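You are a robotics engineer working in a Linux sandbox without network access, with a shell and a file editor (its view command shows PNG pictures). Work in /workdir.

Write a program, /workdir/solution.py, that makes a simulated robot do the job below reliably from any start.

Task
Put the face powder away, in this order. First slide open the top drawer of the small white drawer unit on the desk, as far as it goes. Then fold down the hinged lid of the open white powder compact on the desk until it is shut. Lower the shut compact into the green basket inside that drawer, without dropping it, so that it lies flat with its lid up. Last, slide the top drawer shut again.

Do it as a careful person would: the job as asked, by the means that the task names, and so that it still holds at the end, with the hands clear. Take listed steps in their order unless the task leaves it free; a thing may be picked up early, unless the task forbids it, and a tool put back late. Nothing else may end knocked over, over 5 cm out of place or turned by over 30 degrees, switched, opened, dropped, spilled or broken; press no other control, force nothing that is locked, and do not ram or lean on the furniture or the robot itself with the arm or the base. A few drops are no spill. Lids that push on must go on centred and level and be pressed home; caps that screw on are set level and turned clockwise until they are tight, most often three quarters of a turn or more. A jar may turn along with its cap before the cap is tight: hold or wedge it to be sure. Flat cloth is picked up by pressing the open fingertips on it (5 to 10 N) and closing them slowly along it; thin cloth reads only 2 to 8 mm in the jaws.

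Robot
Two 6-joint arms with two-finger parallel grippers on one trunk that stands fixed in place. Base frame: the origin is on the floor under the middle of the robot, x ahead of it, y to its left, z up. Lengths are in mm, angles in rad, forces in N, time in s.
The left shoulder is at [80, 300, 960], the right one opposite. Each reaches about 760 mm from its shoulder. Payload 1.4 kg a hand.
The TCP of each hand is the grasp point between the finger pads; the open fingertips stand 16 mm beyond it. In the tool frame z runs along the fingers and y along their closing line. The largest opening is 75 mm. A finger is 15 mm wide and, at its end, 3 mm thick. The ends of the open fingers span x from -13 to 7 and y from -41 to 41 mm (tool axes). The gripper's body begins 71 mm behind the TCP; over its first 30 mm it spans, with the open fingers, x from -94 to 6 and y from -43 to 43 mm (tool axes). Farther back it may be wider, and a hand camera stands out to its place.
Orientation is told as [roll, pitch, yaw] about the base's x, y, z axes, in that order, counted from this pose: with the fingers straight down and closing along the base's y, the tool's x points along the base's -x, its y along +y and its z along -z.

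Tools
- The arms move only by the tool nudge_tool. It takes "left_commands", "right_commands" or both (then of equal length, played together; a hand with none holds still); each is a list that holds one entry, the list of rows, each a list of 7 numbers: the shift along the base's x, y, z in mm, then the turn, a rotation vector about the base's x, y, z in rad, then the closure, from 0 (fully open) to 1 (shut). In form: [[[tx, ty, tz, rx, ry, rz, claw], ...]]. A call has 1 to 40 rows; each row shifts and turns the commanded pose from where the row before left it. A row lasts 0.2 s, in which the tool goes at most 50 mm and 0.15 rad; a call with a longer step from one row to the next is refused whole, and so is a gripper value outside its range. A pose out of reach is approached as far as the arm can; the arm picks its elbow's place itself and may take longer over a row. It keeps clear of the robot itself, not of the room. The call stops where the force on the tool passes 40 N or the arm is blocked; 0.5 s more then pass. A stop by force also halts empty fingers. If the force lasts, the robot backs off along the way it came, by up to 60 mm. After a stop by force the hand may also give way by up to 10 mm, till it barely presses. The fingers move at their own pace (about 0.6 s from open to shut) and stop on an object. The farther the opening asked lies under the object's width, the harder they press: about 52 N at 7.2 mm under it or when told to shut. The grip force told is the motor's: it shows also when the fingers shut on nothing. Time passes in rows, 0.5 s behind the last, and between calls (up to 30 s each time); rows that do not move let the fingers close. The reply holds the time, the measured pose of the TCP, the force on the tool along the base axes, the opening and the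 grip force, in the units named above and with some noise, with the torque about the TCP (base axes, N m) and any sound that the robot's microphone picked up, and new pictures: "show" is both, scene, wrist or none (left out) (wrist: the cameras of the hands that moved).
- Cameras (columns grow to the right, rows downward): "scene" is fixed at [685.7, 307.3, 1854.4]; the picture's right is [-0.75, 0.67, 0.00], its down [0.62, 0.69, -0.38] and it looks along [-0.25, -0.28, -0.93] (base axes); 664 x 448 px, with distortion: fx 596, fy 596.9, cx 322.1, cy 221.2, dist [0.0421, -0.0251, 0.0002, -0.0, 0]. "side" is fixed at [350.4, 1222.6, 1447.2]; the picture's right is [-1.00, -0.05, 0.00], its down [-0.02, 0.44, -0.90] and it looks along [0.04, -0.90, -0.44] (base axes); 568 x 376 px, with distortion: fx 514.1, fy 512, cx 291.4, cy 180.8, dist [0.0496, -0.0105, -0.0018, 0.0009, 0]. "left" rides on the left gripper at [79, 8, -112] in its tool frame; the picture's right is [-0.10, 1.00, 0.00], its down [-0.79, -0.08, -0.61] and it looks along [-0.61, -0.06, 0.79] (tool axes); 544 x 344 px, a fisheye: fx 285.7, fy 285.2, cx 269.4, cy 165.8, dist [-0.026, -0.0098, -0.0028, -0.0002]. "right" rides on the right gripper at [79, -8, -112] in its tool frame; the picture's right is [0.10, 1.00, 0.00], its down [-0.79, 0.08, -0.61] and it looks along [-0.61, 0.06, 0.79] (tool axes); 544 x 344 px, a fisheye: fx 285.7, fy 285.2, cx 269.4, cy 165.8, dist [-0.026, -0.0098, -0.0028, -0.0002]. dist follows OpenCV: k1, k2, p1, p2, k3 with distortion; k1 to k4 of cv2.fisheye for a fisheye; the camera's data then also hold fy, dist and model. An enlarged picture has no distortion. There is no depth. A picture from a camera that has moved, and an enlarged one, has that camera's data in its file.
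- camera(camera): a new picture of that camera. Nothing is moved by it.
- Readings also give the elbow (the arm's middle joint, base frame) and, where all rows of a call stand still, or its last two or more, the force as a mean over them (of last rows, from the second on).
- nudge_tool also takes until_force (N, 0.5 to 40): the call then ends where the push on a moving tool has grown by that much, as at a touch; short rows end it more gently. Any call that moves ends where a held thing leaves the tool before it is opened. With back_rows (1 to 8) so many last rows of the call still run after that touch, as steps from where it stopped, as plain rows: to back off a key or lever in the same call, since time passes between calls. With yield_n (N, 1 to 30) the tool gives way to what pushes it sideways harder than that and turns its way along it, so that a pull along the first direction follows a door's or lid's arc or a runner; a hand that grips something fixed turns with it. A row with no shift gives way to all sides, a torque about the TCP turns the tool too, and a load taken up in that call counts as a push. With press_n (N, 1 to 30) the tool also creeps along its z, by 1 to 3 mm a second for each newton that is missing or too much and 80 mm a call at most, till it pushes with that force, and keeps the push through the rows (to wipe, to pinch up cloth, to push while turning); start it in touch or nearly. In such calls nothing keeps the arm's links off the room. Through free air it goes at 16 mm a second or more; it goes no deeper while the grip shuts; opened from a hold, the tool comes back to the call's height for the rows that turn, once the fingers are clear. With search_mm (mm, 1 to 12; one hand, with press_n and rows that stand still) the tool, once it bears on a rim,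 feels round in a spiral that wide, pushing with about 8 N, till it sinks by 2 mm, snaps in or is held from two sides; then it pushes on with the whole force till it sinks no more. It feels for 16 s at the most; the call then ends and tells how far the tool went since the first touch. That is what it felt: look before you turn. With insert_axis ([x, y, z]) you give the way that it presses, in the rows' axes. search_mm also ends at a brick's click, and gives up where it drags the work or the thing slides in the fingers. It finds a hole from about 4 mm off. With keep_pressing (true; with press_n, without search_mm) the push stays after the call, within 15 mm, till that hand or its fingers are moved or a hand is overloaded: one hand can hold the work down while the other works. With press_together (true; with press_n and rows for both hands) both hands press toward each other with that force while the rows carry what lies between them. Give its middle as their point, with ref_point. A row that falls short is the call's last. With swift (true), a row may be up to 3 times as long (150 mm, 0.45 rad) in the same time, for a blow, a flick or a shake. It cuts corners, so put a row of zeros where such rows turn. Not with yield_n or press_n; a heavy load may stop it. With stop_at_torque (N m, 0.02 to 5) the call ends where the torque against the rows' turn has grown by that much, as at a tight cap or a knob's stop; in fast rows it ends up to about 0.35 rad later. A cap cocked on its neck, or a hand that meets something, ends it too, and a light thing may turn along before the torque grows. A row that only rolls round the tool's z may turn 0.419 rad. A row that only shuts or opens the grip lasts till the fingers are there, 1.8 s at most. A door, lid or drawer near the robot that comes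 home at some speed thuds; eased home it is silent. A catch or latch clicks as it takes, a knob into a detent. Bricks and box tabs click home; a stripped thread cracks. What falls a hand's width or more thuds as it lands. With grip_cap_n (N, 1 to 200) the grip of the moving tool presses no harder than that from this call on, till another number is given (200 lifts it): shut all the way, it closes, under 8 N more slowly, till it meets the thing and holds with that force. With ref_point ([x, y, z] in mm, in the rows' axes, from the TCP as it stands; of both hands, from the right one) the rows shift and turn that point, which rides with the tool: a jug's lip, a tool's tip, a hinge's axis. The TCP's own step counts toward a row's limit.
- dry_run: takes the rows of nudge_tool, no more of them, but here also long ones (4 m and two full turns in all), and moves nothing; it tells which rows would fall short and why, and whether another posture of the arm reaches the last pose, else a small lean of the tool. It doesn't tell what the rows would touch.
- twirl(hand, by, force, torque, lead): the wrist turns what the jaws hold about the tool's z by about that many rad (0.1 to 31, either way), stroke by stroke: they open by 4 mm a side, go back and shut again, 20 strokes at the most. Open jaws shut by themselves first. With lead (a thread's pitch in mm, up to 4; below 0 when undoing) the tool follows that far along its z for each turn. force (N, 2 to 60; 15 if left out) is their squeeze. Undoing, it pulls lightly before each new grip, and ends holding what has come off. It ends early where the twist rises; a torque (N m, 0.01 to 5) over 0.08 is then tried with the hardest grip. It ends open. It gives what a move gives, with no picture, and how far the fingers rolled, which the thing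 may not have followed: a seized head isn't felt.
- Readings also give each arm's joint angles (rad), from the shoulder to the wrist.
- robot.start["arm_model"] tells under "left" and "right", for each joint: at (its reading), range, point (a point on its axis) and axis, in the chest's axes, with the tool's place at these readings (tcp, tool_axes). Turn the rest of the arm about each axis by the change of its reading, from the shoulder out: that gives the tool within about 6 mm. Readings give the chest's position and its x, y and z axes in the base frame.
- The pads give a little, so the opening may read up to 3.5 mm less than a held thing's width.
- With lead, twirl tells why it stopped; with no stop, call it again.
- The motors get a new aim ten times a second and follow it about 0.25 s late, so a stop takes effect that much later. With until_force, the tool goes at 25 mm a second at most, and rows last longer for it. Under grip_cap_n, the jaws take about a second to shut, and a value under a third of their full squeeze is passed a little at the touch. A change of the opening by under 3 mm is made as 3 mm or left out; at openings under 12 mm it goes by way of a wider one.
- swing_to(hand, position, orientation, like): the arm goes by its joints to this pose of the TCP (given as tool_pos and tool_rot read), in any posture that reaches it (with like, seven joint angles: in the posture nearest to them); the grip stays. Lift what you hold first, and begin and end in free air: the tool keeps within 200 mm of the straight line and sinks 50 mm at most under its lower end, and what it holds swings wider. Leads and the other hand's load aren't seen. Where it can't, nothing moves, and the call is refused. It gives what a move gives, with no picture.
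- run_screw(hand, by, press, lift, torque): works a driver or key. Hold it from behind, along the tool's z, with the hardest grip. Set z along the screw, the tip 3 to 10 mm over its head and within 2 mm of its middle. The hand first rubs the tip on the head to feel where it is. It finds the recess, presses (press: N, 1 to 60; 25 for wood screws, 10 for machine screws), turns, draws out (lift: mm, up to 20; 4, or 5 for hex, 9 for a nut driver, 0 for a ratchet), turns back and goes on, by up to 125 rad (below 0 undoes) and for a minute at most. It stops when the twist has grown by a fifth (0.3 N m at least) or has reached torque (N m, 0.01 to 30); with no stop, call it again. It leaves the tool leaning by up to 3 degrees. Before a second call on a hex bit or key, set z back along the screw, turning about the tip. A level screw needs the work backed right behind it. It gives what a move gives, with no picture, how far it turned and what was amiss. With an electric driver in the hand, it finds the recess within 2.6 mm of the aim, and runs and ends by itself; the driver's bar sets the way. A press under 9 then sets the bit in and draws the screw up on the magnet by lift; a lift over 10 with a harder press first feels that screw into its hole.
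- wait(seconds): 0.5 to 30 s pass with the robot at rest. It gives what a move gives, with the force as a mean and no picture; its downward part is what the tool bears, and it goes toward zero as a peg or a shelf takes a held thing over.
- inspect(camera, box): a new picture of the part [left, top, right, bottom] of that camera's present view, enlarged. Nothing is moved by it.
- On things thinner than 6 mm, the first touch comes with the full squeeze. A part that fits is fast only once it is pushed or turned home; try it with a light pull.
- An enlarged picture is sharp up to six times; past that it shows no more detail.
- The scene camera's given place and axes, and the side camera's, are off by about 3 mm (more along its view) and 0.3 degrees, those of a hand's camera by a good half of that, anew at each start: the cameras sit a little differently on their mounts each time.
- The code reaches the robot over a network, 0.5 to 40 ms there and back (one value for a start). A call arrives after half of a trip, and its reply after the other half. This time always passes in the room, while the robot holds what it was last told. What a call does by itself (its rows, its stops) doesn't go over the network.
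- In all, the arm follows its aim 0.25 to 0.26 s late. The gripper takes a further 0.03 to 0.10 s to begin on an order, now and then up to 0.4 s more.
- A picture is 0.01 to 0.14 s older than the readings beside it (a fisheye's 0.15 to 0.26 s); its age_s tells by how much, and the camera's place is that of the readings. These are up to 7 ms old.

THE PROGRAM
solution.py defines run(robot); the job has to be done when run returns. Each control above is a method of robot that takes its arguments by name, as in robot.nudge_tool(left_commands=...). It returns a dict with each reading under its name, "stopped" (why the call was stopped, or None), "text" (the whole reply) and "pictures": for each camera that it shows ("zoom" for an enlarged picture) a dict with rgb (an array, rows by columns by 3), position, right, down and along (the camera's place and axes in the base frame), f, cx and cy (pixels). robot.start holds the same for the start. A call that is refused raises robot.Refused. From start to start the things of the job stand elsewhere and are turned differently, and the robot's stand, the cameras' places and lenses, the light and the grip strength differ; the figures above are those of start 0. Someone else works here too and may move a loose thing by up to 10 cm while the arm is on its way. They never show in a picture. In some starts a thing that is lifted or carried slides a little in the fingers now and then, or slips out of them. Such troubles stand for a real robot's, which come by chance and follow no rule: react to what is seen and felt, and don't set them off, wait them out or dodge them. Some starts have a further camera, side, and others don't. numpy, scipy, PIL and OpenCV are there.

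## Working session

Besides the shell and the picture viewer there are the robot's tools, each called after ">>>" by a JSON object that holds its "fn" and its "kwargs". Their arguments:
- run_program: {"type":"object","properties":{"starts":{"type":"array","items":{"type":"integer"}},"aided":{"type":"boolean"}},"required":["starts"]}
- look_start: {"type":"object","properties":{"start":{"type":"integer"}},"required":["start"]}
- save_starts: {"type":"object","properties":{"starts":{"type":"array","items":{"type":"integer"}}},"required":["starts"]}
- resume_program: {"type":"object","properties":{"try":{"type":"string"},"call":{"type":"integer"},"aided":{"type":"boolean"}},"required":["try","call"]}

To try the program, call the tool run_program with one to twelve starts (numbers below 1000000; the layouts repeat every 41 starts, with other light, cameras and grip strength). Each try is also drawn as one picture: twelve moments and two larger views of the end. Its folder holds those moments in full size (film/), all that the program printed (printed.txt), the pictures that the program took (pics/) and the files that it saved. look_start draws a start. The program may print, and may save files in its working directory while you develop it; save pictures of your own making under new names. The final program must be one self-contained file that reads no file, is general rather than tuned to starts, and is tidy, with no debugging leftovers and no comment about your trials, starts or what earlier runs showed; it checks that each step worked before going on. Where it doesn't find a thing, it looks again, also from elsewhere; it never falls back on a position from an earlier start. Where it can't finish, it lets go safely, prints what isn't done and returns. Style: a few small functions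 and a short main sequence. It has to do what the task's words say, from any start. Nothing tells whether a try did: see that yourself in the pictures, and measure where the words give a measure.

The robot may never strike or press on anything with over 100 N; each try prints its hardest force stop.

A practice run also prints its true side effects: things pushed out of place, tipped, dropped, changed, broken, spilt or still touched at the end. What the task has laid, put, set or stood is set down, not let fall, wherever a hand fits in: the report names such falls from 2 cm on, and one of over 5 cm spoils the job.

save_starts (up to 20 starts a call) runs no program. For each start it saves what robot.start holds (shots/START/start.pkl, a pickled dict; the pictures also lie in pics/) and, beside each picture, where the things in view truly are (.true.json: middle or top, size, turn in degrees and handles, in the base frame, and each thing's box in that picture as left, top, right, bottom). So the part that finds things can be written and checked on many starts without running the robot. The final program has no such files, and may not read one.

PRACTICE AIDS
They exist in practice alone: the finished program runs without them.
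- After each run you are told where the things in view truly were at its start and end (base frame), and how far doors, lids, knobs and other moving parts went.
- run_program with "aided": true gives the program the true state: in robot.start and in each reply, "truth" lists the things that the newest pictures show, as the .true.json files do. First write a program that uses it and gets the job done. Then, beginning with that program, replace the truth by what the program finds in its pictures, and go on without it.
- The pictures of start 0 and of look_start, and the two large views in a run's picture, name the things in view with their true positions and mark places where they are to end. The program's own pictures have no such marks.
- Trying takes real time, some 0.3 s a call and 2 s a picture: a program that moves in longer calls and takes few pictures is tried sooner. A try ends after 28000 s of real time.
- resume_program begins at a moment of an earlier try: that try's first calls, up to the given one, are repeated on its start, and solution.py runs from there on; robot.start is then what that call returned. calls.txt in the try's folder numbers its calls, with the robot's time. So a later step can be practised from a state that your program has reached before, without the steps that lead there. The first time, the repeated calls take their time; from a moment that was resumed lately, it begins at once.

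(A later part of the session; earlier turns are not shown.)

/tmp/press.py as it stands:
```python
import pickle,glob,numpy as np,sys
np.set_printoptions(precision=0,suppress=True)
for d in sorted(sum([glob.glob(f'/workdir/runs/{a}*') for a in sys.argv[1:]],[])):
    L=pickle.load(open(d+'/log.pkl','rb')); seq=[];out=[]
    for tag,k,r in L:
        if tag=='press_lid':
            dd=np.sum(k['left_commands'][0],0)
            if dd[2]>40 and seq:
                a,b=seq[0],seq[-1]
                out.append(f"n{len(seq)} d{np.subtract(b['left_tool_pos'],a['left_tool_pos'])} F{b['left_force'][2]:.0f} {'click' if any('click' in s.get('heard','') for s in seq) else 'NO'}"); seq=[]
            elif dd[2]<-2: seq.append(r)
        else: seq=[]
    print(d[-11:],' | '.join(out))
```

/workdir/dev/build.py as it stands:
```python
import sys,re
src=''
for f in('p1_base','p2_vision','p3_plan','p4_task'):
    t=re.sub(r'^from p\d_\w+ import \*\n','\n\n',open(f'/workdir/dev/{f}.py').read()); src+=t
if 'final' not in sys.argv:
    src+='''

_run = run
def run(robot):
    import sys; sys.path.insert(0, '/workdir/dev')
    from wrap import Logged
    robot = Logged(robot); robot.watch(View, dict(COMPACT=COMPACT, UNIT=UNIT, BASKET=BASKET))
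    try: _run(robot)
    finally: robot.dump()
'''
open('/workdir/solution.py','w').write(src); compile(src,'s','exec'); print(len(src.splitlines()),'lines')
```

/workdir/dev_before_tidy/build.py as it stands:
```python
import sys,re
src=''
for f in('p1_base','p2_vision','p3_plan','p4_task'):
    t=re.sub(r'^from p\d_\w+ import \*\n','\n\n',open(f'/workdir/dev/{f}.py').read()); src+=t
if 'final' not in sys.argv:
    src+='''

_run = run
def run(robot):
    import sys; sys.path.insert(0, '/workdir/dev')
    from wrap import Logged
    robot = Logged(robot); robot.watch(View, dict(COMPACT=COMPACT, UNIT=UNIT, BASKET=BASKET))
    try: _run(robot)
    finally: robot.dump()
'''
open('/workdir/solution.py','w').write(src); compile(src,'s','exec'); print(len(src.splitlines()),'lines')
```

>>> {"fn": "run_program", "kwargs": {"starts": [93,95,96,97,98,99,100,101], "aided": true}}

```text
start 93: the program ran to its end; ended at 306 s after 194 calls; force stops 0; side effects: none; picture: runs/025_start93/film.png
truly, at the start (base frame, mm): face drawer middle [850.0, -285.0, 939.0], slid to 0.0 (shut 0.0, open 320.0); setting powder compact lid middle [476.0, 160.0, 758.0], turned to 100.0 degrees (shut 0.0, open 125.0); setting powder compact middle [453.0, 132.0, 724.0], turned -40.0 degrees; green basket middle [753.0, -243.0, 948.0], turned -134.0 degrees; champagne-cased red lipstick middle [607.0, -175.0, 772.0], turned -144.0 degrees; lilac-cased currant lipstick middle [605.0, -177.0, 752.0], turned -136.0 degrees; champagne-cased red lipstick cap middle [629.0, -204.0, 771.0], turned -144.0 degrees; navy-cased mocha lipstick cap middle [516.0, -92.0, 740.0], turned -152.0 degrees; clear-capped coral lipstick cap middle [588.0, -137.0, 756.0], turned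 49.0 degrees; clear-capped coral lipstick bullet middle [587.0, -136.0, 757.0], slid to 33.0 (shut -1.0, open 34.0); clear-capped coral lipstick sleeve middle [602.0, -149.0, 759.0], turned to 810.0 degrees (shut 0.0, open 810.0); lilac-cased currant lipstick cap middle [631.0, -204.0, 752.0], turned -136.0 degrees; clear-capped coral lipstick middle [615.0, -160.0, 761.0], turned 49.0 degrees; pink-cased rose lipstick cap middle [469.0, -49.0, 760.0], turned -141.0 degrees; copper lip gloss middle [606.0, -154.0, 738.0], turned -138.0 degrees; navy-cased mocha lipstick middle [500.0, -63.0, 740.0], turned -152.0 degrees
truly, at the end (base frame, mm): face drawer middle [850.0, -285.0, 939.0], slid to -0.0 (shut 0.0, open 320.0); setting powder compact lid middle [744.0, -233.0, 932.0], turned to -0.0 degrees (shut 0.0, open 125.0); setting powder compact middle [744.0, -233.0, 926.0], turned -140.0 degrees; green basket middle [755.0, -246.0, 948.0], turned -134.0 degrees; mulberry lip cream middle [686.0, -25.0, 783.0], turned -138.0 degrees; gold-cased chestnut lipstick middle [649.0, -56.0, 757.0], turned -138.0 degrees; mauve-cased crimson lipstick middle [615.0, -108.0, 758.0], turned -137.0 degrees; black-cased berry liquid lipstick middle [647.0, -109.0, 756.0], turned -139.0 degrees; coral lip gloss middle [683.0, -68.0, 757.0], turned -141.0 degrees; lip balm tube cap middle [585.0, 3.0, 763.0], turned -142.0 degrees; gold-capped cinnamon lipstick middle [675.0, -30.0, 757.0], turned -141.0 degrees; gold-cased chestnut lipstick cap middle [677.0, -87.0, 757.0], turned -138.0 degrees; mulberry lip cream cap middle [699.0, -39.0, 778.0], turned -138.0 degrees; lip drawer middle [624.0, -58.0, 747.0], slid to 320.0 (shut 0.0, open 320.0); rust lip liner cap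 middle [564.0, -47.0, 754.0], turned -111.0 degrees; pale pink lip gloss cap middle [597.0, 38.0, 759.0], turned -141.0 degrees
truly, parts that move: face drawer slides from 0 (shut) to 320 (open) mm: 0 at the start, 0 to 320 on the way, -0 at the end; setting powder compact lid turns from 0 (shut) to 125 (open) degrees: 100 at the start, -0 to 100 on the way, -0 at the end; clear-capped coral lipstick bullet slides from -1 (shut) to 34 (open) mm: 33 at the start, 33 to 33 on the way, 33 at the end; clear-capped coral lipstick sleeve turns from 0 (shut) to 810 (open) degrees: 810 at the start, 810 to 810 on the way, 810 at the end; clear-capped dusky pink lipstick sleeve turns from 0 (shut) to 540 (open) degrees: 270 at the start, 270 to 270 on the way, 270 at the end; clear-capped dusky pink lipstick bullet slides from -1 (shut) to 23 (open) mm: 11 at the start, 11 to 11 on the way, 11 at the end; lip drawer slides from 0 (shut) to 320 (open) mm: 320 at the start, 320 to 320 on the way, 320 at the end; green eyeshadow palette lid turns from 0 (shut) to 125 (open) degrees: -0 at the start, -0 to -0 on the way, -0 at the end

start 95: the program ran to its end; ended at 251 s after 152 calls; force stops 0; side effects: none; picture: runs/025_start95/film.png
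truly, at the start (base frame, mm): face drawer middle [815.0, -320.0, 939.0], slid to 0.0 (shut 0.0, open 320.0); setting powder compact lid middle [344.0, 233.0, 758.0], turned to 100.0 degrees (shut 0.0, open 125.0); setting powder compact middle [316.0, 258.0, 724.0], turned -132.0 degrees; champagne-cased red lipstick middle [571.0, -210.0, 772.0], turned -144.0 degrees; lilac-cased currant lipstick middle [570.0, -212.0, 752.0], turned -136.0 degrees; champagne-cased red lipstick cap middle [594.0, -240.0, 771.0], turned -144.0 degrees; clear-capped coral lipstick cap middle [552.0, -172.0, 756.0], turned 49.0 degrees; clear-capped coral lipstick bullet middle [552.0, -172.0, 757.0], slid to 33.0 (shut -1.0, open 34.0); navy-cased mocha lipstick cap middle [480.0, -128.0, 740.0], turned -152.0 degrees; clear-capped coral lipstick sleeve middle [567.0, -184.0, 759.0], turned to 810.0 degrees (shut 0.0, open 810.0); clear-capped coral lipstick middle [580.0, -195.0, 761.0], turned 49.0 degrees; lilac-cased currant lipstick cap middle [596.0, -239.0, 752.0], turned -136.0 degrees; pink-cased rose lipstick cap middle [434.0, -85.0, 760.0], turned -141.0 degrees; copper lip gloss middle [570.0, -189.0, 738.0], turned -138.0 degrees; navy-cased mocha lipstick middle [465.0, -98.0, 740.0], turned -152.0 degrees; red liquid lipstick middle [590.0, -181.0, 754.0], turned -137.0 degrees
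truly, at the end (base frame, mm): face drawer middle [815.0, -320.0, 939.0], slid to -0.0 (shut 0.0, open 320.0); setting powder compact lid middle [726.0, -296.0, 932.0], turned to -0.0 degrees (shut 0.0, open 125.0); setting powder compact middle [726.0, -296.0, 926.0], turned -145.0 degrees; green basket middle [730.0, -289.0, 948.0], turned -54.0 degrees; mulberry lip cream middle [651.0, -60.0, 783.0], turned -138.0 degrees; gold-cased chestnut lipstick middle [614.0, -91.0, 757.0], turned -138.0 degrees; mauve-cased crimson lipstick middle [579.0, -143.0, 758.0], turned -137.0 degrees; black-cased berry liquid lipstick middle [612.0, -144.0, 756.0], turned -139.0 degrees; coral lip gloss middle [647.0, -103.0, 757.0], turned -141.0 degrees; lip balm tube cap middle [550.0, -32.0, 763.0], turned -142.0 degrees; gold-capped cinnamon lipstick middle [639.0, -65.0, 757.0], turned -141.0 degrees; gold-cased chestnut lipstick cap middle [641.0, -122.0, 757.0], turned -138.0 degrees; mulberry lip cream cap middle [664.0, -75.0, 778.0], turned -138.0 degrees; lip drawer middle [589.0, -94.0, 747.0], slid to 320.0 (shut 0.0, open 320.0); rust lip liner cap middle [529.0, -83.0, 754.0], turned -111.0 degrees; clear-capped dusky pink lipstick cap middle [523.0, -65.0, 758.0], turned -117.0 degrees
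truly, parts that move: face drawer slides from 0 (shut) to 320 (open) mm: 0 at the start, 0 to 320 on the way, -0 at the end; setting powder compact lid turns from 0 (shut) to 125 (open) degrees: 100 at the start, -0 to 100 on the way, -0 at the end; clear-capped coral lipstick bullet slides from -1 (shut) to 34 (open) mm: 33 at the start, 33 to 33 on the way, 33 at the end; clear-capped coral lipstick sleeve turns from 0 (shut) to 810 (open) degrees: 810 at the start, 810 to 810 on the way, 810 at the end; clear-capped dusky pink lipstick sleeve turns from 0 (shut) to 540 (open) degrees: 270 at the start, 270 to 270 on the way, 270 at the end; clear-capped dusky pink lipstick bullet slides from -1 (shut) to 23 (open) mm: 11 at the start, 11 to 11 on the way, 11 at the end; lip drawer slides from 0 (shut) to 320 (open) mm: 320 at the start, 320 to 320 on the way, 320 at the end; green eyeshadow palette lid turns from 0 (shut) to 125 (open) degrees: -0 at the start, -0 to -0 on the way, -0 at the end

start 96: the program ran to its end; ended at 241 s after 148 calls; force stops 0; side effects: none; picture: runs/025_start96/film.png
truly, at the start (base frame, mm): face drawer middle [850.0, -285.0, 939.0], slid to 0.0 (shut 0.0, open 320.0); setting powder compact lid middle [397.0, 350.0, 758.0], turned to 100.0 degrees (shut 0.0, open 125.0); setting powder compact middle [426.0, 327.0, 724.0], turned 50.0 degrees; green basket middle [808.0, -213.0, 948.0], turned -160.0 degrees; champagne-cased red lipstick middle [607.0, -175.0, 772.0], turned -144.0 degrees; lilac-cased currant lipstick middle [605.0, -177.0, 752.0], turned -136.0 degrees; champagne-cased red lipstick cap middle [629.0, -204.0, 771.0], turned -144.0 degrees; navy-cased mocha lipstick cap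 middle [516.0, -92.0, 740.0], turned -152.0 degrees; clear-capped coral lipstick cap middle [588.0, -137.0, 756.0], turned 49.0 degrees; clear-capped coral lipstick bullet middle [587.0, -136.0, 757.0], slid to 33.0 (shut -1.0, open 34.0); clear-capped coral lipstick sleeve middle [602.0, -149.0, 759.0], turned to 810.0 degrees (shut 0.0, open 810.0); lilac-cased currant lipstick cap middle [631.0, -204.0, 752.0], turned -136.0 degrees; clear-capped coral lipstick middle [615.0, -160.0, 761.0], turned 49.0 degrees; pink-cased rose lipstick cap middle [469.0, -49.0, 760.0], turned -141.0 degrees; copper lip gloss middle [606.0, -154.0, 738.0], turned -138.0 degrees; navy-cased mocha lipstick middle [500.0, -63.0, 740.0], turned -152.0 degrees
truly, at the end (base frame, mm): face drawer middle [850.0, -285.0, 939.0], slid to -0.0 (shut 0.0, open 320.0); setting powder compact lid middle [813.0, -201.0, 932.0], turned to -0.0 degrees (shut 0.0, open 125.0); setting powder compact middle [813.0, -201.0, 926.0], turned -62.0 degrees; green basket middle [808.0, -213.0, 948.0], turned -160.0 degrees; mulberry lip cream middle [686.0, -25.0, 783.0], turned -138.0 degrees; gold-cased chestnut lipstick middle [649.0, -56.0, 757.0], turned -138.0 degrees; mauve-cased crimson lipstick middle [615.0, -108.0, 758.0], turned -137.0 degrees; black-cased berry liquid lipstick middle [647.0, -109.0, 756.0], turned -139.0 degrees; coral lip gloss middle [683.0, -68.0, 757.0], turned -141.0 degrees; lip balm tube cap middle [585.0, 4.0, 763.0], turned -142.0 degrees; gold-cased chestnut lipstick cap middle [677.0, -87.0, 757.0], turned -138.0 degrees; gold-capped cinnamon lipstick middle [675.0, -30.0, 757.0], turned -141.0 degrees; lip drawer middle [624.0, -58.0, 747.0], slid to 320.0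 (shut 0.0, open 320.0); rust lip liner cap middle [564.0, -47.0, 754.0], turned -111.0 degrees; mulberry lip cream cap middle [699.0, -39.0, 778.0], turned -138.0 degrees; pale pink lip gloss cap middle [597.0, 38.0, 759.0], turned -141.0 degrees
truly, parts that move: face drawer slides from 0 (shut) to 320 (open) mm: 0 at the start, 0 to 320 on the way, -0 at the end; setting powder compact lid turns from 0 (shut) to 125 (open) degrees: 100 at the start, -0 to 100 on the way, -0 at the end; clear-capped coral lipstick bullet slides from -1 (shut) to 34 (open) mm: 33 at the start, 33 to 33 on the way, 33 at the end; clear-capped coral lipstick sleeve turns from 0 (shut) to 810 (open) degrees: 810 at the start, 810 to 810 on the way, 810 at the end; clear-capped dusky pink lipstick sleeve turns from 0 (shut) to 540 (open) degrees: 270 at the start, 270 to 270 on the way, 270 at the end; clear-capped dusky pink lipstick bullet slides from -1 (shut) to 23 (open) mm: 11 at the start, 11 to 11 on the way, 11 at the end; lip drawer slides from 0 (shut) to 320 (open) mm: 320 at the start, 320 to 320 on the way, 320 at the end; green eyeshadow palette lid turns from 0 (shut) to 125 (open) degrees: -0 at the start, -0 to -0 on the way, -0 at the end

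start 97: the program ran to its end; ended at 240 s after 144 calls; force stops 0; side effects: none; picture: runs/025_start97/film.png
truly, at the start (base frame, mm): face drawer middle [815.0, -320.0, 939.0], slid to 0.0 (shut 0.0, open 320.0); setting powder compact lid middle [408.0, 204.0, 758.0], turned to 100.0 degrees (shut 0.0, open 125.0); setting powder compact middle [429.0, 173.0, 724.0], turned 33.0 degrees; green basket middle [767.0, -255.0, 948.0], turned -130.0 degrees; champagne-cased red lipstick middle [571.0, -210.0, 772.0], turned -144.0 degrees; lilac-cased currant lipstick middle [570.0, -212.0, 752.0], turned -136.0 degrees; champagne-cased red lipstick cap middle [594.0, -240.0, 771.0], turned -144.0 degrees; clear-capped coral lipstick cap middle [552.0, -172.0, 756.0], turned 49.0 degrees; clear-capped coral lipstick bullet middle [552.0, -172.0, 757.0], slid to 33.0 (shut -1.0, open 34.0); navy-cased mocha lipstick cap middle [480.0, -128.0, 740.0], turned -152.0 degrees; clear-capped coral lipstick sleeve middle [567.0, -184.0, 759.0], turned to 810.0 degrees (shut 0.0, open 810.0); clear-capped coral lipstick middle [580.0, -195.0, 761.0], turned 49.0 degrees; lilac-cased currant lipstick cap middle [596.0, -239.0, 752.0], turned -136.0 degrees; pink-cased rose lipstick cap middle [434.0, -85.0, 760.0], turned -141.0 degrees; copper lip gloss middle [570.0, -189.0, 738.0], turned -138.0 degrees; navy-cased mocha lipstick middle [465.0, -98.0, 740.0], turned -152.0 degrees
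truly, at the end (base frame, mm): face drawer middle [815.0, -320.0, 939.0], slid to -0.0 (shut 0.0, open 320.0); setting powder compact lid middle [750.0, -236.0, 932.0], turned to -0.0 degrees (shut 0.0, open 125.0); setting powder compact middle [750.0, -236.0, 926.0], turned -125.0 degrees; green basket middle [768.0, -254.0, 948.0], turned -130.0 degrees; mulberry lip cream middle [651.0, -60.0, 783.0], turned -138.0 degrees; gold-cased chestnut lipstick middle [614.0, -91.0, 757.0], turned -138.0 degrees; mauve-cased crimson lipstick middle [579.0, -143.0, 758.0], turned -137.0 degrees; black-cased berry liquid lipstick middle [612.0, -144.0, 756.0], turned -139.0 degrees; coral lip gloss middle [647.0, -103.0, 757.0], turned -141.0 degrees; lip balm tube cap middle [550.0, -32.0, 763.0], turned -142.0 degrees; gold-capped cinnamon lipstick middle [639.0, -65.0, 757.0], turned -141.0 degrees; mulberry lip cream cap middle [664.0, -75.0, 778.0], turned -138.0 degrees; gold-cased chestnut lipstick cap middle [641.0, -122.0, 757.0], turned -138.0 degrees; lip drawer middle [589.0, -94.0, 747.0], slid to 320.0 (shut 0.0, open 320.0); pale pink lip gloss cap middle [562.0, 3.0, 759.0], turned -141.0 degrees; rust lip liner cap middle [529.0, -83.0, 754.0], turned -111.0 degrees
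truly, parts that move: face drawer slides from 0 (shut) to 320 (open) mm: 0 at the start, 0 to 320 on the way, -0 at the end; setting powder compact lid turns from 0 (shut) to 125 (open) degrees: 100 at the start, -0 to 100 on the way, -0 at the end; clear-capped coral lipstick bullet slides from -1 (shut) to 34 (open) mm: 33 at the start, 33 to 33 on the way, 33 at the end; clear-capped coral lipstick sleeve turns from 0 (shut) to 810 (open) degrees: 810 at the start, 810 to 810 on the way, 810 at the end; clear-capped dusky pink lipstick sleeve turns from 0 (shut) to 540 (open) degrees: 270 at the start, 270 to 270 on the way, 270 at the end; clear-capped dusky pink lipstick bullet slides from -1 (shut) to 23 (open) mm: 11 at the start, 11 to 11 on the way, 11 at the end; lip drawer slides from 0 (shut) to 320 (open) mm: 320 at the start, 320 to 320 on the way, 320 at the end; green eyeshadow palette lid turns from 0 (shut) to 125 (open) degrees: -0 at the start, -0 to -0 on the way, -0 at the end

start 98: the program ran to its end; ended at 251 s after 151 calls; force stops 0; side effects: none; picture: runs/025_start98/film.png
truly, at the start (base frame, mm): face drawer middle [850.0, -285.0, 939.0], slid to 0.0 (shut 0.0, open 320.0); setting powder compact lid middle [427.0, 358.0, 758.0], turned to 100.0 degrees (shut 0.0, open 125.0); setting powder compact middle [461.0, 342.0, 724.0], turned 65.0 degrees; green basket middle [783.0, -252.0, 948.0], turned 102.0 degrees; champagne-cased red lipstick middle [607.0, -175.0, 772.0], turned -144.0 degrees; lilac-cased currant lipstick middle [605.0, -177.0, 752.0], turned -136.0 degrees; champagne-cased red lipstick cap middle [629.0, -204.0, 771.0], turned -144.0 degrees; navy-cased mocha lipstick cap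 middle [516.0, -92.0, 740.0], turned -152.0 degrees; clear-capped coral lipstick cap middle [588.0, -137.0, 756.0], turned 49.0 degrees; clear-capped coral lipstick bullet middle [587.0, -136.0, 757.0], slid to 33.0 (shut -1.0, open 34.0); clear-capped coral lipstick sleeve middle [602.0, -149.0, 759.0], turned to 810.0 degrees (shut 0.0, open 810.0); lilac-cased currant lipstick cap middle [631.0, -204.0, 752.0], turned -136.0 degrees; clear-capped coral lipstick middle [615.0, -160.0, 761.0], turned 49.0 degrees; pink-cased rose lipstick cap middle [469.0, -49.0, 760.0], turned -141.0 degrees; copper lip gloss middle [606.0, -154.0, 738.0], turned -138.0 degrees; navy-cased mocha lipstick middle [500.0, -63.0, 740.0], turned -152.0 degrees
truly, at the end (base frame, mm): face drawer middle [850.0, -285.0, 939.0], slid to -0.0 (shut 0.0, open 320.0); setting powder compact lid middle [775.0, -240.0, 932.0], turned to -0.0 degrees (shut 0.0, open 125.0); setting powder compact middle [775.0, -240.0, 926.0], turned -55.0 degrees; green basket middle [782.0, -239.0, 948.0], turned 104.0 degrees; mulberry lip cream middle [686.0, -25.0, 783.0], turned -138.0 degrees; gold-cased chestnut lipstick middle [649.0, -56.0, 757.0], turned -138.0 degrees; lip balm tube cap middle [585.0, 3.0, 763.0], turned -142.0 degrees; mauve-cased crimson lipstick middle [615.0, -108.0, 758.0], turned -137.0 degrees; coral lip gloss middle [683.0, -68.0, 757.0], turned -141.0 degrees; black-cased berry liquid lipstick middle [647.0, -109.0, 756.0], turned -139.0 degrees; gold-capped cinnamon lipstick middle [675.0, -30.0, 757.0], turned -141.0 degrees; mulberry lip cream cap middle [699.0, -39.0, 778.0], turned -138.0 degrees; gold-cased chestnut lipstick cap middle [677.0, -87.0, 757.0],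 turned -138.0 degrees; pale pink lip gloss cap middle [597.0, 38.0, 759.0], turned -141.0 degrees; lip drawer middle [624.0, -58.0, 747.0], slid to 320.0 (shut 0.0, open 320.0); rust lip liner cap middle [564.0, -47.0, 754.0], turned -111.0 degrees
truly, parts that move: face drawer slides from 0 (shut) to 320 (open) mm: 0 at the start, 0 to 320 on the way, -0 at the end; setting powder compact lid turns from 0 (shut) to 125 (open) degrees: 100 at the start, -0 to 100 on the way, -0 at the end; clear-capped coral lipstick bullet slides from -1 (shut) to 34 (open) mm: 33 at the start, 33 to 33 on the way, 33 at the end; clear-capped coral lipstick sleeve turns from 0 (shut) to 810 (open) degrees: 810 at the start, 810 to 810 on the way, 810 at the end; clear-capped dusky pink lipstick sleeve turns from 0 (shut) to 540 (open) degrees: 270 at the start, 270 to 270 on the way, 270 at the end; clear-capped dusky pink lipstick bullet slides from -1 (shut) to 23 (open) mm: 11 at the start, 11 to 11 on the way, 11 at the end; lip drawer slides from 0 (shut) to 320 (open) mm: 320 at the start, 320 to 320 on the way, 320 at the end; contour palette lid turns from 0 (shut) to 125 (open) degrees: -0 at the start, -0 to -0 on the way, -0 at the end

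start 99: the program ran to its end; ended at 272 s after 166 calls; force stops 0; side effects: none; picture: runs/025_start99/film.png
truly, at the start (base frame, mm): face drawer middle [815.0, -320.0, 939.0], slid to 0.0 (shut 0.0, open 320.0); setting powder compact lid middle [321.0, 235.0, 758.0], turned to 100.0 degrees (shut 0.0, open 125.0); setting powder compact middle [327.0, 198.0, 724.0], turned 9.0 degrees; green basket middle [759.0, -235.0, 948.0], turned 122.0 degrees; champagne-cased red lipstick middle [571.0, -210.0, 772.0], turned -144.0 degrees; lilac-cased currant lipstick middle [570.0, -212.0, 752.0], turned -136.0 degrees; champagne-cased red lipstick cap middle [594.0, -240.0, 771.0], turned -144.0 degrees; clear-capped coral lipstick cap middle [552.0, -172.0, 756.0], turned 49.0 degrees; clear-capped coral lipstick bullet middle [552.0, -172.0, 757.0], slid to 33.0 (shut -1.0, open 34.0); navy-cased mocha lipstick cap middle [480.0, -128.0, 740.0], turned -152.0 degrees; clear-capped coral lipstick sleeve middle [567.0, -184.0, 759.0], turned to 810.0 degrees (shut 0.0, open 810.0); clear-capped coral lipstick middle [580.0, -195.0, 761.0], turned 49.0 degrees; lilac-cased currant lipstick cap middle [596.0, -239.0, 752.0], turned -136.0 degrees; pink-cased rose lipstick cap middle [434.0, -85.0, 760.0], turned -141.0 degrees; copper lip gloss middle [570.0, -189.0, 738.0], turned -138.0 degrees; navy-cased mocha lipstick middle [465.0, -98.0, 740.0], turned -152.0 degrees
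truly, at the end (base frame, mm): face drawer middle [815.0, -320.0, 939.0], slid to -0.0 (shut 0.0, open 320.0); setting powder compact lid middle [734.0, -243.0, 932.0], turned to -0.0 degrees (shut 0.0, open 125.0); setting powder compact middle [734.0, -243.0, 926.0], turned -55.0 degrees; green basket middle [756.0, -235.0, 948.0], turned 123.0 degrees; mulberry lip cream middle [651.0, -60.0, 783.0], turned -138.0 degrees; gold-cased chestnut lipstick middle [614.0, -91.0, 757.0], turned -138.0 degrees; lip balm tube cap middle [550.0, -32.0, 763.0], turned -142.0 degrees; mauve-cased crimson lipstick middle [579.0, -143.0, 758.0], turned -137.0 degrees; clear-capped dusky pink lipstick cap middle [523.0, -65.0, 758.0], turned -117.0 degrees; rust lip liner cap middle [529.0, -83.0, 754.0], turned -111.0 degrees; pale pink lip gloss cap middle [562.0, 3.0, 759.0], turned -141.0 degrees; black-cased berry liquid lipstick middle [612.0, -144.0, 756.0], turned -139.0 degrees; lip drawer middle [589.0, -94.0, 747.0], slid to 320.0 (shut 0.0, open 320.0); coral lip gloss middle [647.0, -103.0, 757.0], turned -141.0 degrees; gold-capped cinnamon lipstick middle [639.0, -65.0, 757.0], turned -141.0 degrees; clear-capped dusky pink lipstick sleeve middle [516.0, -62.0, 757.0], turned to 270.0 degrees (shut 0.0, open 540.0)
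truly, parts that move: face drawer slides from 0 (shut) to 320 (open) mm: 0 at the start, 0 to 320 on the way, -0 at the end; setting powder compact lid turns from 0 (shut) to 125 (open) degrees: 100 at the start, -0 to 100 on the way, -0 at the end; clear-capped coral lipstick bullet slides from -1 (shut) to 34 (open) mm: 33 at the start, 33 to 33 on the way, 33 at the end; clear-capped coral lipstick sleeve turns from 0 (shut) to 810 (open) degrees: 810 at the start, 810 to 810 on the way, 810 at the end; clear-capped dusky pink lipstick sleeve turns from 0 (shut) to 540 (open) degrees: 270 at the start, 270 to 270 on the way, 270 at the end; clear-capped dusky pink lipstick bullet slides from -1 (shut) to 23 (open) mm: 11 at the start, 11 to 11 on the way, 11 at the end; lip drawer slides from 0 (shut) to 320 (open) mm: 320 at the start, 320 to 320 on the way, 320 at the end; green eyeshadow palette lid turns from 0 (shut) to 125 (open) degrees: -0 at the start, -0 to -0 on the way, -0 at the end

start 100: the program ran to its end; ended at 256 s after 157 calls; force stops 1, the hardest at 40 N; side effects: none; picture: runs/025_start100/film.png
truly, at the start (base frame, mm): face drawer middle [850.0, -214.0, 939.0], slid to 0.0 (shut 0.0, open 320.0); setting powder compact lid middle [527.0, 331.0, 758.0], turned to 100.0 degrees (shut 0.0, open 125.0); setting powder compact middle [499.0, 354.0, 724.0], turned -130.0 degrees; green basket middle [827.0, -157.0, 948.0], turned 44.0 degrees; rose lip tint middle [558.0, 132.0, 751.0], turned -140.0 degrees; bronze-cased brown lipstick middle [483.0, 98.0, 739.0], turned 136.0 degrees; nude liquid lipstick middle [488.0, 81.0, 755.0], turned 162.0 degrees; bronze-cased brown lipstick cap middle [462.0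, 77.0, 739.0], turned 136.0 degrees; brick red lip lacquer middle [551.0, 109.0, 749.0], turned -137.0 degrees; pale pink lip gloss middle [581.0, 129.0, 759.0], turned -141.0 degrees; yellow lip oil middle [599.0, 134.0, 755.0], turned -145.0 degrees; clear lip gloss middle [614.0, 166.0, 752.0], turned -138.0 degrees; lip balm tube middle [563.0, 103.0, 762.0], turned -142.0 degrees; clear-capped taupe lipstick middle [517.0, 83.0, 739.0], turned -135.0 degrees; pink-cased rose lipstick middle [450.0, 46.0, 752.0], turned -141.0 degrees; nude liquid lipstick cap middle [483.0, 67.0, 755.0], turned 162.0 degrees
truly, at the end (base frame, mm): face drawer middle [850.0, -214.0, 939.0], slid to -0.0 (shut 0.0, open 320.0); setting powder compact lid middle [816.0, -144.0, 932.0], turned to -0.0 degrees (shut 0.0, open 125.0); setting powder compact middle [816.0, -144.0, 926.0], turned 135.0 degrees; green basket middle [828.0, -157.0, 948.0], turned 44.0 degrees; mulberry lip cream middle [686.0, 46.0, 783.0], turned -138.0 degrees; gold-cased chestnut lipstick middle [649.0, 15.0, 757.0], turned -138.0 degrees; mauve-cased crimson lipstick middle [615.0, -37.0, 758.0], turned -137.0 degrees; black-cased berry liquid lipstick middle [647.0, -38.0, 756.0], turned -139.0 degrees; coral lip gloss middle [683.0, 3.0, 757.0], turned -141.0 degrees; lip balm tube cap middle [585.0, 74.0, 763.0], turned -142.0 degrees; gold-capped cinnamon lipstick middle [675.0, 41.0, 757.0], turned -141.0 degrees; gold-cased chestnut lipstick cap middle [677.0, -16.0, 757.0], turned -138.0 degrees; mulberry lip cream cap middle [699.0, 31.0, 778.0], turned -138.0 degrees; lip drawer middle [624.0, 12.0, 747.0], slid to 320.0 (shut 0.0, open 320.0); rust lip liner cap middle [564.0, 23.0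, 754.0], turned -111.0 degrees; pale pink lip gloss cap middle [597.0, 109.0, 759.0], turned -141.0 degrees
truly, parts that move: face drawer slides from 0 (shut) to 320 (open) mm: 0 at the start, 0 to 320 on the way, -0 at the end; setting powder compact lid turns from 0 (shut) to 125 (open) degrees: 100 at the start, -0 to 100 on the way, -0 at the end; clear-capped coral lipstick sleeve turns from 0 (shut) to 810 (open) degrees: 810 at the start, 810 to 810 on the way, 810 at the end; clear-capped coral lipstick bullet slides from -1 (shut) to 34 (open) mm: 33 at the start, 33 to 33 on the way, 33 at the end; clear-capped dusky pink lipstick sleeve turns from 0 (shut) to 540 (open) degrees: 270 at the start, 270 to 270 on the way, 270 at the end; clear-capped dusky pink lipstick bullet slides from -1 (shut) to 23 (open) mm: 11 at the start, 11 to 11 on the way, 11 at the end; lip drawer slides from 0 (shut) to 320 (open) mm: 320 at the start, 320 to 320 on the way, 320 at the end; foundation pump slides from 0 (shut) to 5 (open) mm: -0 at the start, -0 to -0 on the way, -0 at the end

start 101: the program ran to its end; ended at 285 s after 179 calls; force stops 0; side effects: none; picture: runs/025_start101/film.png
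truly, at the start (base frame, mm): face drawer middle [886.0, -249.0, 939.0], slid to 0.0 (shut 0.0, open 320.0); setting powder compact lid middle [463.0, 196.0, 758.0], turned to 100.0 degrees (shut 0.0, open 125.0); setting powder compact middle [483.0, 227.0, 724.0], turned 147.0 degrees; green basket middle [793.0, -214.0, 948.0], turned -35.0 degrees; bronze-cased brown lipstick middle [518.0, 63.0, 739.0], turned 136.0 degrees; rose lip tint middle [593.0, 97.0, 751.0], turned -140.0 degrees; nude liquid lipstick middle [523.0, 45.0, 755.0], turned 162.0 degrees; champagne-cased red lipstick middle [642.0, -140.0, 772.0], turned -144.0 degrees; bronze-cased brown lipstick cap middle [497.0, 41.0, 739.0], turned 136.0 degrees; lilac-cased currant lipstick middle [641.0, -142.0, 752.0], turned -136.0 degrees; champagne-cased red lipstick cap middle [665.0, -169.0, 771.0], turned -144.0 degrees; navy-cased mocha lipstick cap middle [551.0, -57.0, 740.0], turned -152.0 degrees; brick red lip lacquer middle [586.0, 74.0, 749.0], turned -137.0 degrees; pale pink lip gloss middle [616.0, 94.0, 759.0], turned -141.0 degrees; slim gold-cased sand lipstick middle [527.0, 44.0, 737.0], turned 133.0 degrees; clear-capped coral lipstick cap middle [623.0, -101.0, 756.0], turned 49.0 degrees
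truly, at the end (base frame, mm): face drawer middle [886.0, -249.0, 939.0], slid to -0.0 (shut 0.0, open 320.0); setting powder compact lid middle [791.0, -222.0, 932.0], turned to -0.0 degrees (shut 0.0, open 125.0); setting powder compact middle [791.0, -222.0, 926.0], turned -132.0 degrees; green basket middle [792.0, -217.0, 948.0], turned -35.0 degrees; mulberry lip cream middle [722.0, 11.0, 783.0], turned -138.0 degrees; gold-cased chestnut lipstick middle [685.0, -21.0, 757.0], turned -138.0 degrees; lip balm tube cap middle [620.0, 39.0, 763.0], turned -142.0 degrees; mauve-cased crimson lipstick middle [650.0, -72.0, 758.0], turned -137.0 degrees; clear-capped dusky pink lipstick cap middle [594.0, 6.0, 758.0], turned -117.0 degrees; black-cased berry liquid lipstick middle [682.0, -73.0, 756.0], turned -139.0 degrees; rust lip liner cap middle [599.0, -12.0, 754.0], turned -111.0 degrees; pale pink lip gloss cap middle [633.0, 74.0, 759.0], turned -141.0 degrees; coral lip gloss middle [718.0, -33.0, 757.0], turned -141.0 degrees; gold-capped cinnamon lipstick middle [710.0, 5.0, 757.0], turned -141.0 degrees; lip drawer middle [659.0, -23.0, 747.0], slid to 320.0 (shut 0.0, open 320.0); clear-capped dusky pink lipstick bullet middle [590.0, 7.0, 758.0], slid to 11.0 (shut -1.0, open 23.0)
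truly, parts that move: face drawer slides from 0 (shut) to 320 (open) mm: 0 at the start, 0 to 320 on the way, -0 at the end; setting powder compact lid turns from 0 (shut) to 125 (open) degrees: 100 at the start, -0 to 100 on the way, -0 at the end; clear-capped coral lipstick bullet slides from -1 (shut) to 34 (open) mm: 33 at the start, 33 to 33 on the way, 33 at the end; clear-capped coral lipstick sleeve turns from 0 (shut) to 810 (open) degrees: 810 at the start, 810 to 810 on the way, 810 at the end; clear-capped dusky pink lipstick sleeve turns from 0 (shut) to 540 (open) degrees: 270 at the start, 270 to 270 on the way, 270 at the end; clear-capped dusky pink lipstick bullet slides from -1 (shut) to 23 (open) mm: 11 at the start, 11 to 11 on the way, 11 at the end; lip drawer slides from 0 (shut) to 320 (open) mm: 320 at the start, 320 to 320 on the way, 320 at the end; contour palette lid turns from 0 (shut) to 125 (open) degrees: -0 at the start, -0 to -0 on the way, -0 at the end
```

```bash
cd /workdir; python3 /tmp/press.py 025 | tr '\n' ';'; echo; grep -c "leant" runs/025*/trace.txt | tr '\n' ' '; echo; python3 dev/build.py final; grep -n "open(\|pickle\|truth\|wrap import\|/workdir\|sys\b\|print(" solution.py; awk 'length>120{print FNR": "length}' solution.py; cp solution.py dev/final_candidate.py; tail -22 solution.py
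```

```text
25_start100 n5 d[ -8.   5. -42.] F0 click;25_start101 n5 d[  2.   2. -22.] F15 click;025_start93 n4 d[ -3.  -3. -31.] F10 click;025_start95 n4 d[ -2.   2. -27.] F12 click;025_start96 n5 d[ -1.  -2. -33.] F14 click;025_start97 n5 d[  2.  -5. -32.] F15 click;025_start98 n5 d[ -2.   2. -26.] F12 click;025_start99 n5 d[ -2.  -4. -24.] F17 click;
runs/025_start100/trace.txt:0 runs/025_start101/trace.txt:0 runs/025_start93/trace.txt:0 runs/025_start95/trace.txt:0 runs/025_start96/trace.txt:0 runs/025_start97/trace.txt:0 runs/025_start98/trace.txt:0 runs/025_start99/trace.txt:0 
962 lines
960:        print(f"Not done: {', '.join(steps)} ({error})")


def run(robot):
    left, right = Hand(robot, "left"), Hand(robot, "right")
    aside = np.array([290, 480, HANDLE + 50]), leaning(20 * DEG, 10 * DEG)
    steps, drawer = ["open the drawer", "shut the compact", "lay it in the basket", "shut the drawer"], None
    try:
        left.go(*aside)
        shut, handle = open_drawer(right)
        drawer = handle._replace(at=handle.at - 8 * heading(handle.yaw))
        steps.pop(0)
        basket = find_basket(left, drawer)
        compact = shut_compact(left, drawer, work_spot(left, drawer) - 30 * (X + Y))
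        steps.pop(0)
        stow(left, compact, basket, drawer)
        steps.pop(0)
        travel(left, *aside, drawer)
        shut_drawer(right, shut, handle)
    except (Failed, robot.Refused) as error:
        print(f"Not done: {', '.join(steps)} ({error})")
        for hand in (left, right):
            let_go(hand, drawer)
```

>>> {"fn": "run_program", "kwargs": {"starts": [30,31,32,33,34,35,36,37,38,39,40], "aided": false}}

```text
start 30: the program ran to its end; ended at 264 s after 159 calls; force stops 1, the hardest at 40 N; side effects: none; picture: runs/026_start30/film.png
truly, at the start (base frame, mm): face drawer middle [815.0, -249.0, 939.0], slid to 0.0 (shut 0.0, open 320.0); setting powder compact lid middle [345.0, 296.0, 758.0], turned to 100.0 degrees (shut 0.0, open 125.0); setting powder compact middle [323.0, 267.0, 724.0], turned -37.0 degrees; green basket middle [729.0, -187.0, 948.0], turned 134.0 degrees; champagne-cased red lipstick cap middle [594.0, -169.0, 771.0], turned -144.0 degrees; champagne-cased red lipstick middle [571.0, -140.0, 772.0], turned -144.0 degrees; rose lip tint middle [523.0, 97.0, 751.0], turned -140.0 degrees; lilac-cased currant lipstick middle [570.0, -142.0, 752.0], turned -136.0 degrees; lilac-cased currant lipstick cap middle [596.0, -168.0, 752.0], turned -136.0 degrees; clear lip gloss middle [579.0, 131.0, 752.0], turned -138.0 degrees; pale pink lip gloss middle [546.0, 94.0, 759.0], turned -141.0 degrees; mini lip gloss middle [518.0, 87.0, 738.0], turned -136.0 degrees; berry lip gloss middle [537.0, 99.0, 739.0], turned -142.0 degrees; yellow lip oil middle [564.0, 98.0, 755.0], turned -145.0 degrees; bronze-cased brown lipstick middle [448.0, 63.0, 739.0], turned 136.0 degrees; white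 basket middle [629.0, 361.0, 748.0], turned -132.0 degrees
truly, at the end (base frame, mm): face drawer middle [815.0, -249.0, 939.0], slid to -0.0 (shut 0.0, open 320.0); setting powder compact lid middle [733.0, -182.0, 932.0], turned to -0.0 degrees (shut 0.0, open 125.0); setting powder compact middle [733.0, -182.0, 926.0], turned -136.0 degrees; green basket middle [728.0, -188.0, 948.0], turned 134.0 degrees; mulberry lip cream middle [651.0, 11.0, 783.0], turned -138.0 degrees; gold-cased chestnut lipstick middle [614.0, -21.0, 757.0], turned -138.0 degrees; lip balm tube cap middle [550.0, 39.0, 763.0], turned -142.0 degrees; mauve-cased crimson lipstick middle [579.0, -72.0, 758.0], turned -137.0 degrees; coral lip gloss middle [647.0, -33.0, 757.0], turned -141.0 degrees; gold-capped cinnamon lipstick middle [639.0, 5.0, 757.0], turned -141.0 degrees; black-cased berry liquid lipstick middle [612.0, -73.0, 756.0], turned -139.0 degrees; pale pink lip gloss cap middle [562.0, 74.0, 759.0], turned -141.0 degrees; lip drawer middle [589.0, -23.0, 747.0], slid to 320.0 (shut 0.0, open 320.0); rust lip liner cap middle [529.0, -12.0, 754.0], turned -111.0 degrees; clear-capped dusky pink lipstick cap middle [523.0, 6.0, 758.0], turned -117.0 degrees; gold-cased chestnut lipstick cap middle [641.0, -52.0, 757.0], turned -138.0 degrees
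truly, parts that move: face drawer slides from 0 (shut) to 320 (open) mm: 0 at the start, 0 to 320 on the way, -0 at the end; setting powder compact lid turns from 0 (shut) to 125 (open) degrees: 100 at the start, -0 to 100 on the way, -0 at the end; clear-capped coral lipstick sleeve turns from 0 (shut) to 810 (open) degrees: 810 at the start, 810 to 810 on the way, 810 at the end; clear-capped coral lipstick bullet slides from -1 (shut) to 34 (open) mm: 33 at the start, 33 to 33 on the way, 33 at the end; clear-capped dusky pink lipstick sleeve turns from 0 (shut) to 540 (open) degrees: 270 at the start, 270 to 270 on the way, 270 at the end; clear-capped dusky pink lipstick bullet slides from -1 (shut) to 23 (open) mm: 11 at the start, 11 to 11 on the way, 11 at the end; lip drawer slides from 0 (shut) to 320 (open) mm: 320 at the start, 320 to 320 on the way, 320 at the end; green eyeshadow palette lid turns from 0 (shut) to 125 (open) degrees: -0 at the start, -0 to -0 on the way, -0 at the end

start 31: the program ran to its end; ended at 279 s after 171 calls; force stops 0; side effects: none; picture: runs/026_start31/film.png
truly, at the start (base frame, mm): face drawer middle [886.0, -249.0, 939.0], slid to 0.0 (shut 0.0, open 320.0); setting powder compact lid middle [571.0, 280.0, 758.0], turned to 100.0 degrees (shut 0.0, open 125.0); setting powder compact middle [570.0, 243.0, 724.0], turned -2.0 degrees; green basket middle [802.0, -193.0, 948.0], turned -134.0 degrees; bronze-cased brown lipstick middle [518.0, 63.0, 739.0], turned 136.0 degrees; rose lip tint middle [593.0, 97.0, 751.0], turned -140.0 degrees; nude liquid lipstick middle [523.0, 45.0, 755.0], turned 162.0 degrees; bronze-cased brown lipstick cap middle [497.0, 41.0, 739.0], turned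 136.0 degrees; champagne-cased red lipstick middle [642.0, -140.0, 772.0], turned -144.0 degrees; brick red lip lacquer middle [586.0, 74.0, 749.0], turned -137.0 degrees; champagne-cased red lipstick cap middle [665.0, -169.0, 771.0], turned -144.0 degrees; lilac-cased currant lipstick middle [641.0, -142.0, 752.0], turned -136.0 degrees; pale pink lip gloss middle [616.0, 94.0, 759.0], turned -141.0 degrees; navy-cased mocha lipstick cap middle [551.0, -57.0, 740.0], turned -152.0 degrees; slim gold-cased sand lipstick middle [527.0, 44.0, 737.0], turned 133.0 degrees; clear lip gloss middle [649.0, 131.0, 752.0], turned -138.0 degrees
truly, at the end (base frame, mm): face drawer middle [886.0, -249.0, 939.0], slid to -0.0 (shut 0.0, open 320.0); setting powder compact lid middle [814.0, -190.0, 932.0], turned to -0.0 degrees (shut 0.0, open 125.0); setting powder compact middle [814.0, -190.0, 926.0], turned -32.0 degrees; green basket middle [804.0, -195.0, 948.0], turned -134.0 degrees; mulberry lip cream middle [722.0, 11.0, 783.0], turned -138.0 degrees; gold-cased chestnut lipstick middle [685.0, -21.0, 757.0], turned -138.0 degrees; lip balm tube cap middle [620.0, 39.0, 763.0], turned -142.0 degrees; coral lip gloss middle [718.0, -33.0, 757.0], turned -141.0 degrees; mauve-cased crimson lipstick middle [650.0, -72.0, 758.0], turned -137.0 degrees; gold-capped cinnamon lipstick middle [710.0, 5.0, 757.0], turned -141.0 degrees; black-cased berry liquid lipstick middle [682.0, -73.0, 756.0], turned -139.0 degrees; pale pink lip gloss cap middle [633.0, 74.0, 759.0], turned -141.0 degrees; mulberry lip cream cap middle [735.0, -4.0, 778.0], turned -138.0 degrees; lip drawer middle [659.0, -23.0, 747.0], slid to 320.0 (shut 0.0, open 320.0); gold-cased chestnut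 lipstick cap middle [712.0, -52.0, 757.0], turned -138.0 degrees; rust lip liner cap middle [599.0, -12.0, 754.0], turned -111.0 degrees
truly, parts that move: face drawer slides from 0 (shut) to 320 (open) mm: 0 at the start, 0 to 320 on the way, -0 at the end; setting powder compact lid turns from 0 (shut) to 125 (open) degrees: 100 at the start, -0 to 100 on the way, -0 at the end; clear-capped coral lipstick bullet slides from -1 (shut) to 34 (open) mm: 33 at the start, 33 to 33 on the way, 33 at the end; clear-capped coral lipstick sleeve turns from 0 (shut) to 810 (open) degrees: 810 at the start, 810 to 810 on the way, 810 at the end; clear-capped dusky pink lipstick bullet slides from -1 (shut) to 23 (open) mm: 11 at the start, 11 to 11 on the way, 11 at the end; clear-capped dusky pink lipstick sleeve turns from 0 (shut) to 540 (open) degrees: 270 at the start, 270 to 270 on the way, 270 at the end; lip drawer slides from 0 (shut) to 320 (open) mm: 320 at the start, 320 to 320 on the way, 320 at the end; blush compact lid turns from 0 (shut) to 125 (open) degrees: -0 at the start, -0 to -0 on the way, -0 at the end

start 32: the program ran to its end; ended at 235 s after 148 calls; force stops 0; side effects: none; picture: runs/026_start32/film.png
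truly, at the start (base frame, mm): face drawer middle [886.0, -320.0, 939.0], slid to 0.0 (shut 0.0, open 320.0); setting powder compact lid middle [577.0, 238.0, 758.0], turned to 100.0 degrees (shut 0.0, open 125.0); setting powder compact middle [540.0, 246.0, 724.0], turned -102.0 degrees; green basket middle [837.0, -231.0, 948.0], turned 149.0 degrees; pink-cased rose lipstick cap middle [505.0, -85.0, 760.0], turned -141.0 degrees; navy-cased mocha lipstick cap middle [551.0, -128.0, 740.0], turned -152.0 degrees; champagne-cased red lipstick middle [642.0, -210.0, 772.0], turned -144.0 degrees; navy-cased mocha lipstick middle [536.0, -98.0, 740.0], turned -152.0 degrees; cream-cased nude lipstick cap middle [505.0, -74.0, 739.0], turned 138.0 degrees; clear-capped coral lipstick cap middle [623.0, -172.0, 756.0], turned 49.0 degrees; pink-cased rose lipstick middle [485.0, -60.0, 752.0], turned -141.0 degrees; clear-capped coral lipstick bullet middle [623.0, -172.0, 757.0], slid to 33.0 (shut -1.0, open 34.0); lilac-cased currant lipstick middle [641.0, -212.0, 752.0], turned -136.0 degrees; clear-capped coral lipstick sleeve middle [637.0, -184.0, 759.0], turned to 810.0 degrees (shut 0.0, open 810.0); champagne-cased red lipstick cap middle [665.0, -240.0, 771.0], turned -144.0 degrees; clear-capped coral lipstick middle [650.0, -195.0, 761.0], turned 49.0 degrees
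truly, at the end (base frame, mm): face drawer middle [886.0, -320.0, 939.0], slid to -0.0 (shut 0.0, open 320.0); setting powder compact lid middle [852.0, -237.0, 932.0], turned to -0.0 degrees (shut 0.0, open 125.0); setting powder compact middle [852.0, -237.0, 926.0], turned -127.0 degrees; green basket middle [837.0, -231.0, 948.0], turned 149.0 degrees; mulberry lip cream middle [722.0, -60.0, 783.0], turned -138.0 degrees; gold-cased chestnut lipstick middle [685.0, -91.0, 757.0], turned -138.0 degrees; lip balm tube cap middle [620.0, -32.0, 763.0], turned -142.0 degrees; mauve-cased crimson lipstick middle [650.0, -143.0, 758.0], turned -137.0 degrees; coral lip gloss middle [718.0, -103.0, 757.0], turned -141.0 degrees; black-cased berry liquid lipstick middle [682.0, -144.0, 756.0], turned -139.0 degrees; gold-capped cinnamon lipstick middle [710.0, -65.0, 757.0], turned -141.0 degrees; lip drawer middle [659.0, -94.0, 747.0], slid to 320.0 (shut 0.0, open 320.0); pale pink lip gloss cap middle [633.0, 3.0, 759.0], turned -141.0 degrees; gold-cased chestnut lipstick cap middle [712.0, -122.0, 757.0], turned -138.0 degrees; mulberry lip cream cap middle [735.0, -75.0, 778.0], turned -138.0 degrees; rust lip liner cap middle [599.0, -83.0, 754.0], turned -111.0 degrees
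truly, parts that move: face drawer slides from 0 (shut) to 320 (open) mm: 0 at the start, 0 to 320 on the way, -0 at the end; setting powder compact lid turns from 0 (shut) to 125 (open) degrees: 100 at the start, 0 to 100 on the way, -0 at the end; clear-capped coral lipstick bullet slides from -1 (shut) to 34 (open) mm: 33 at the start, 33 to 33 on the way, 33 at the end; clear-capped coral lipstick sleeve turns from 0 (shut) to 810 (open) degrees: 810 at the start, 810 to 810 on the way, 810 at the end; clear-capped dusky pink lipstick bullet slides from -1 (shut) to 23 (open) mm: 11 at the start, 11 to 11 on the way, 11 at the end; clear-capped dusky pink lipstick sleeve turns from 0 (shut) to 540 (open) degrees: 270 at the start, 270 to 270 on the way, 270 at the end; lip drawer slides from 0 (shut) to 320 (open) mm: 320 at the start, 320 to 320 on the way, 320 at the end; blush compact lid turns from 0 (shut) to 125 (open) degrees: -0 at the start, -0 to -0 on the way, -0 at the end

start 33: the program ran to its end; ended at 233 s after 146 calls; force stops 0; side effects: none; picture: runs/026_start33/film.png
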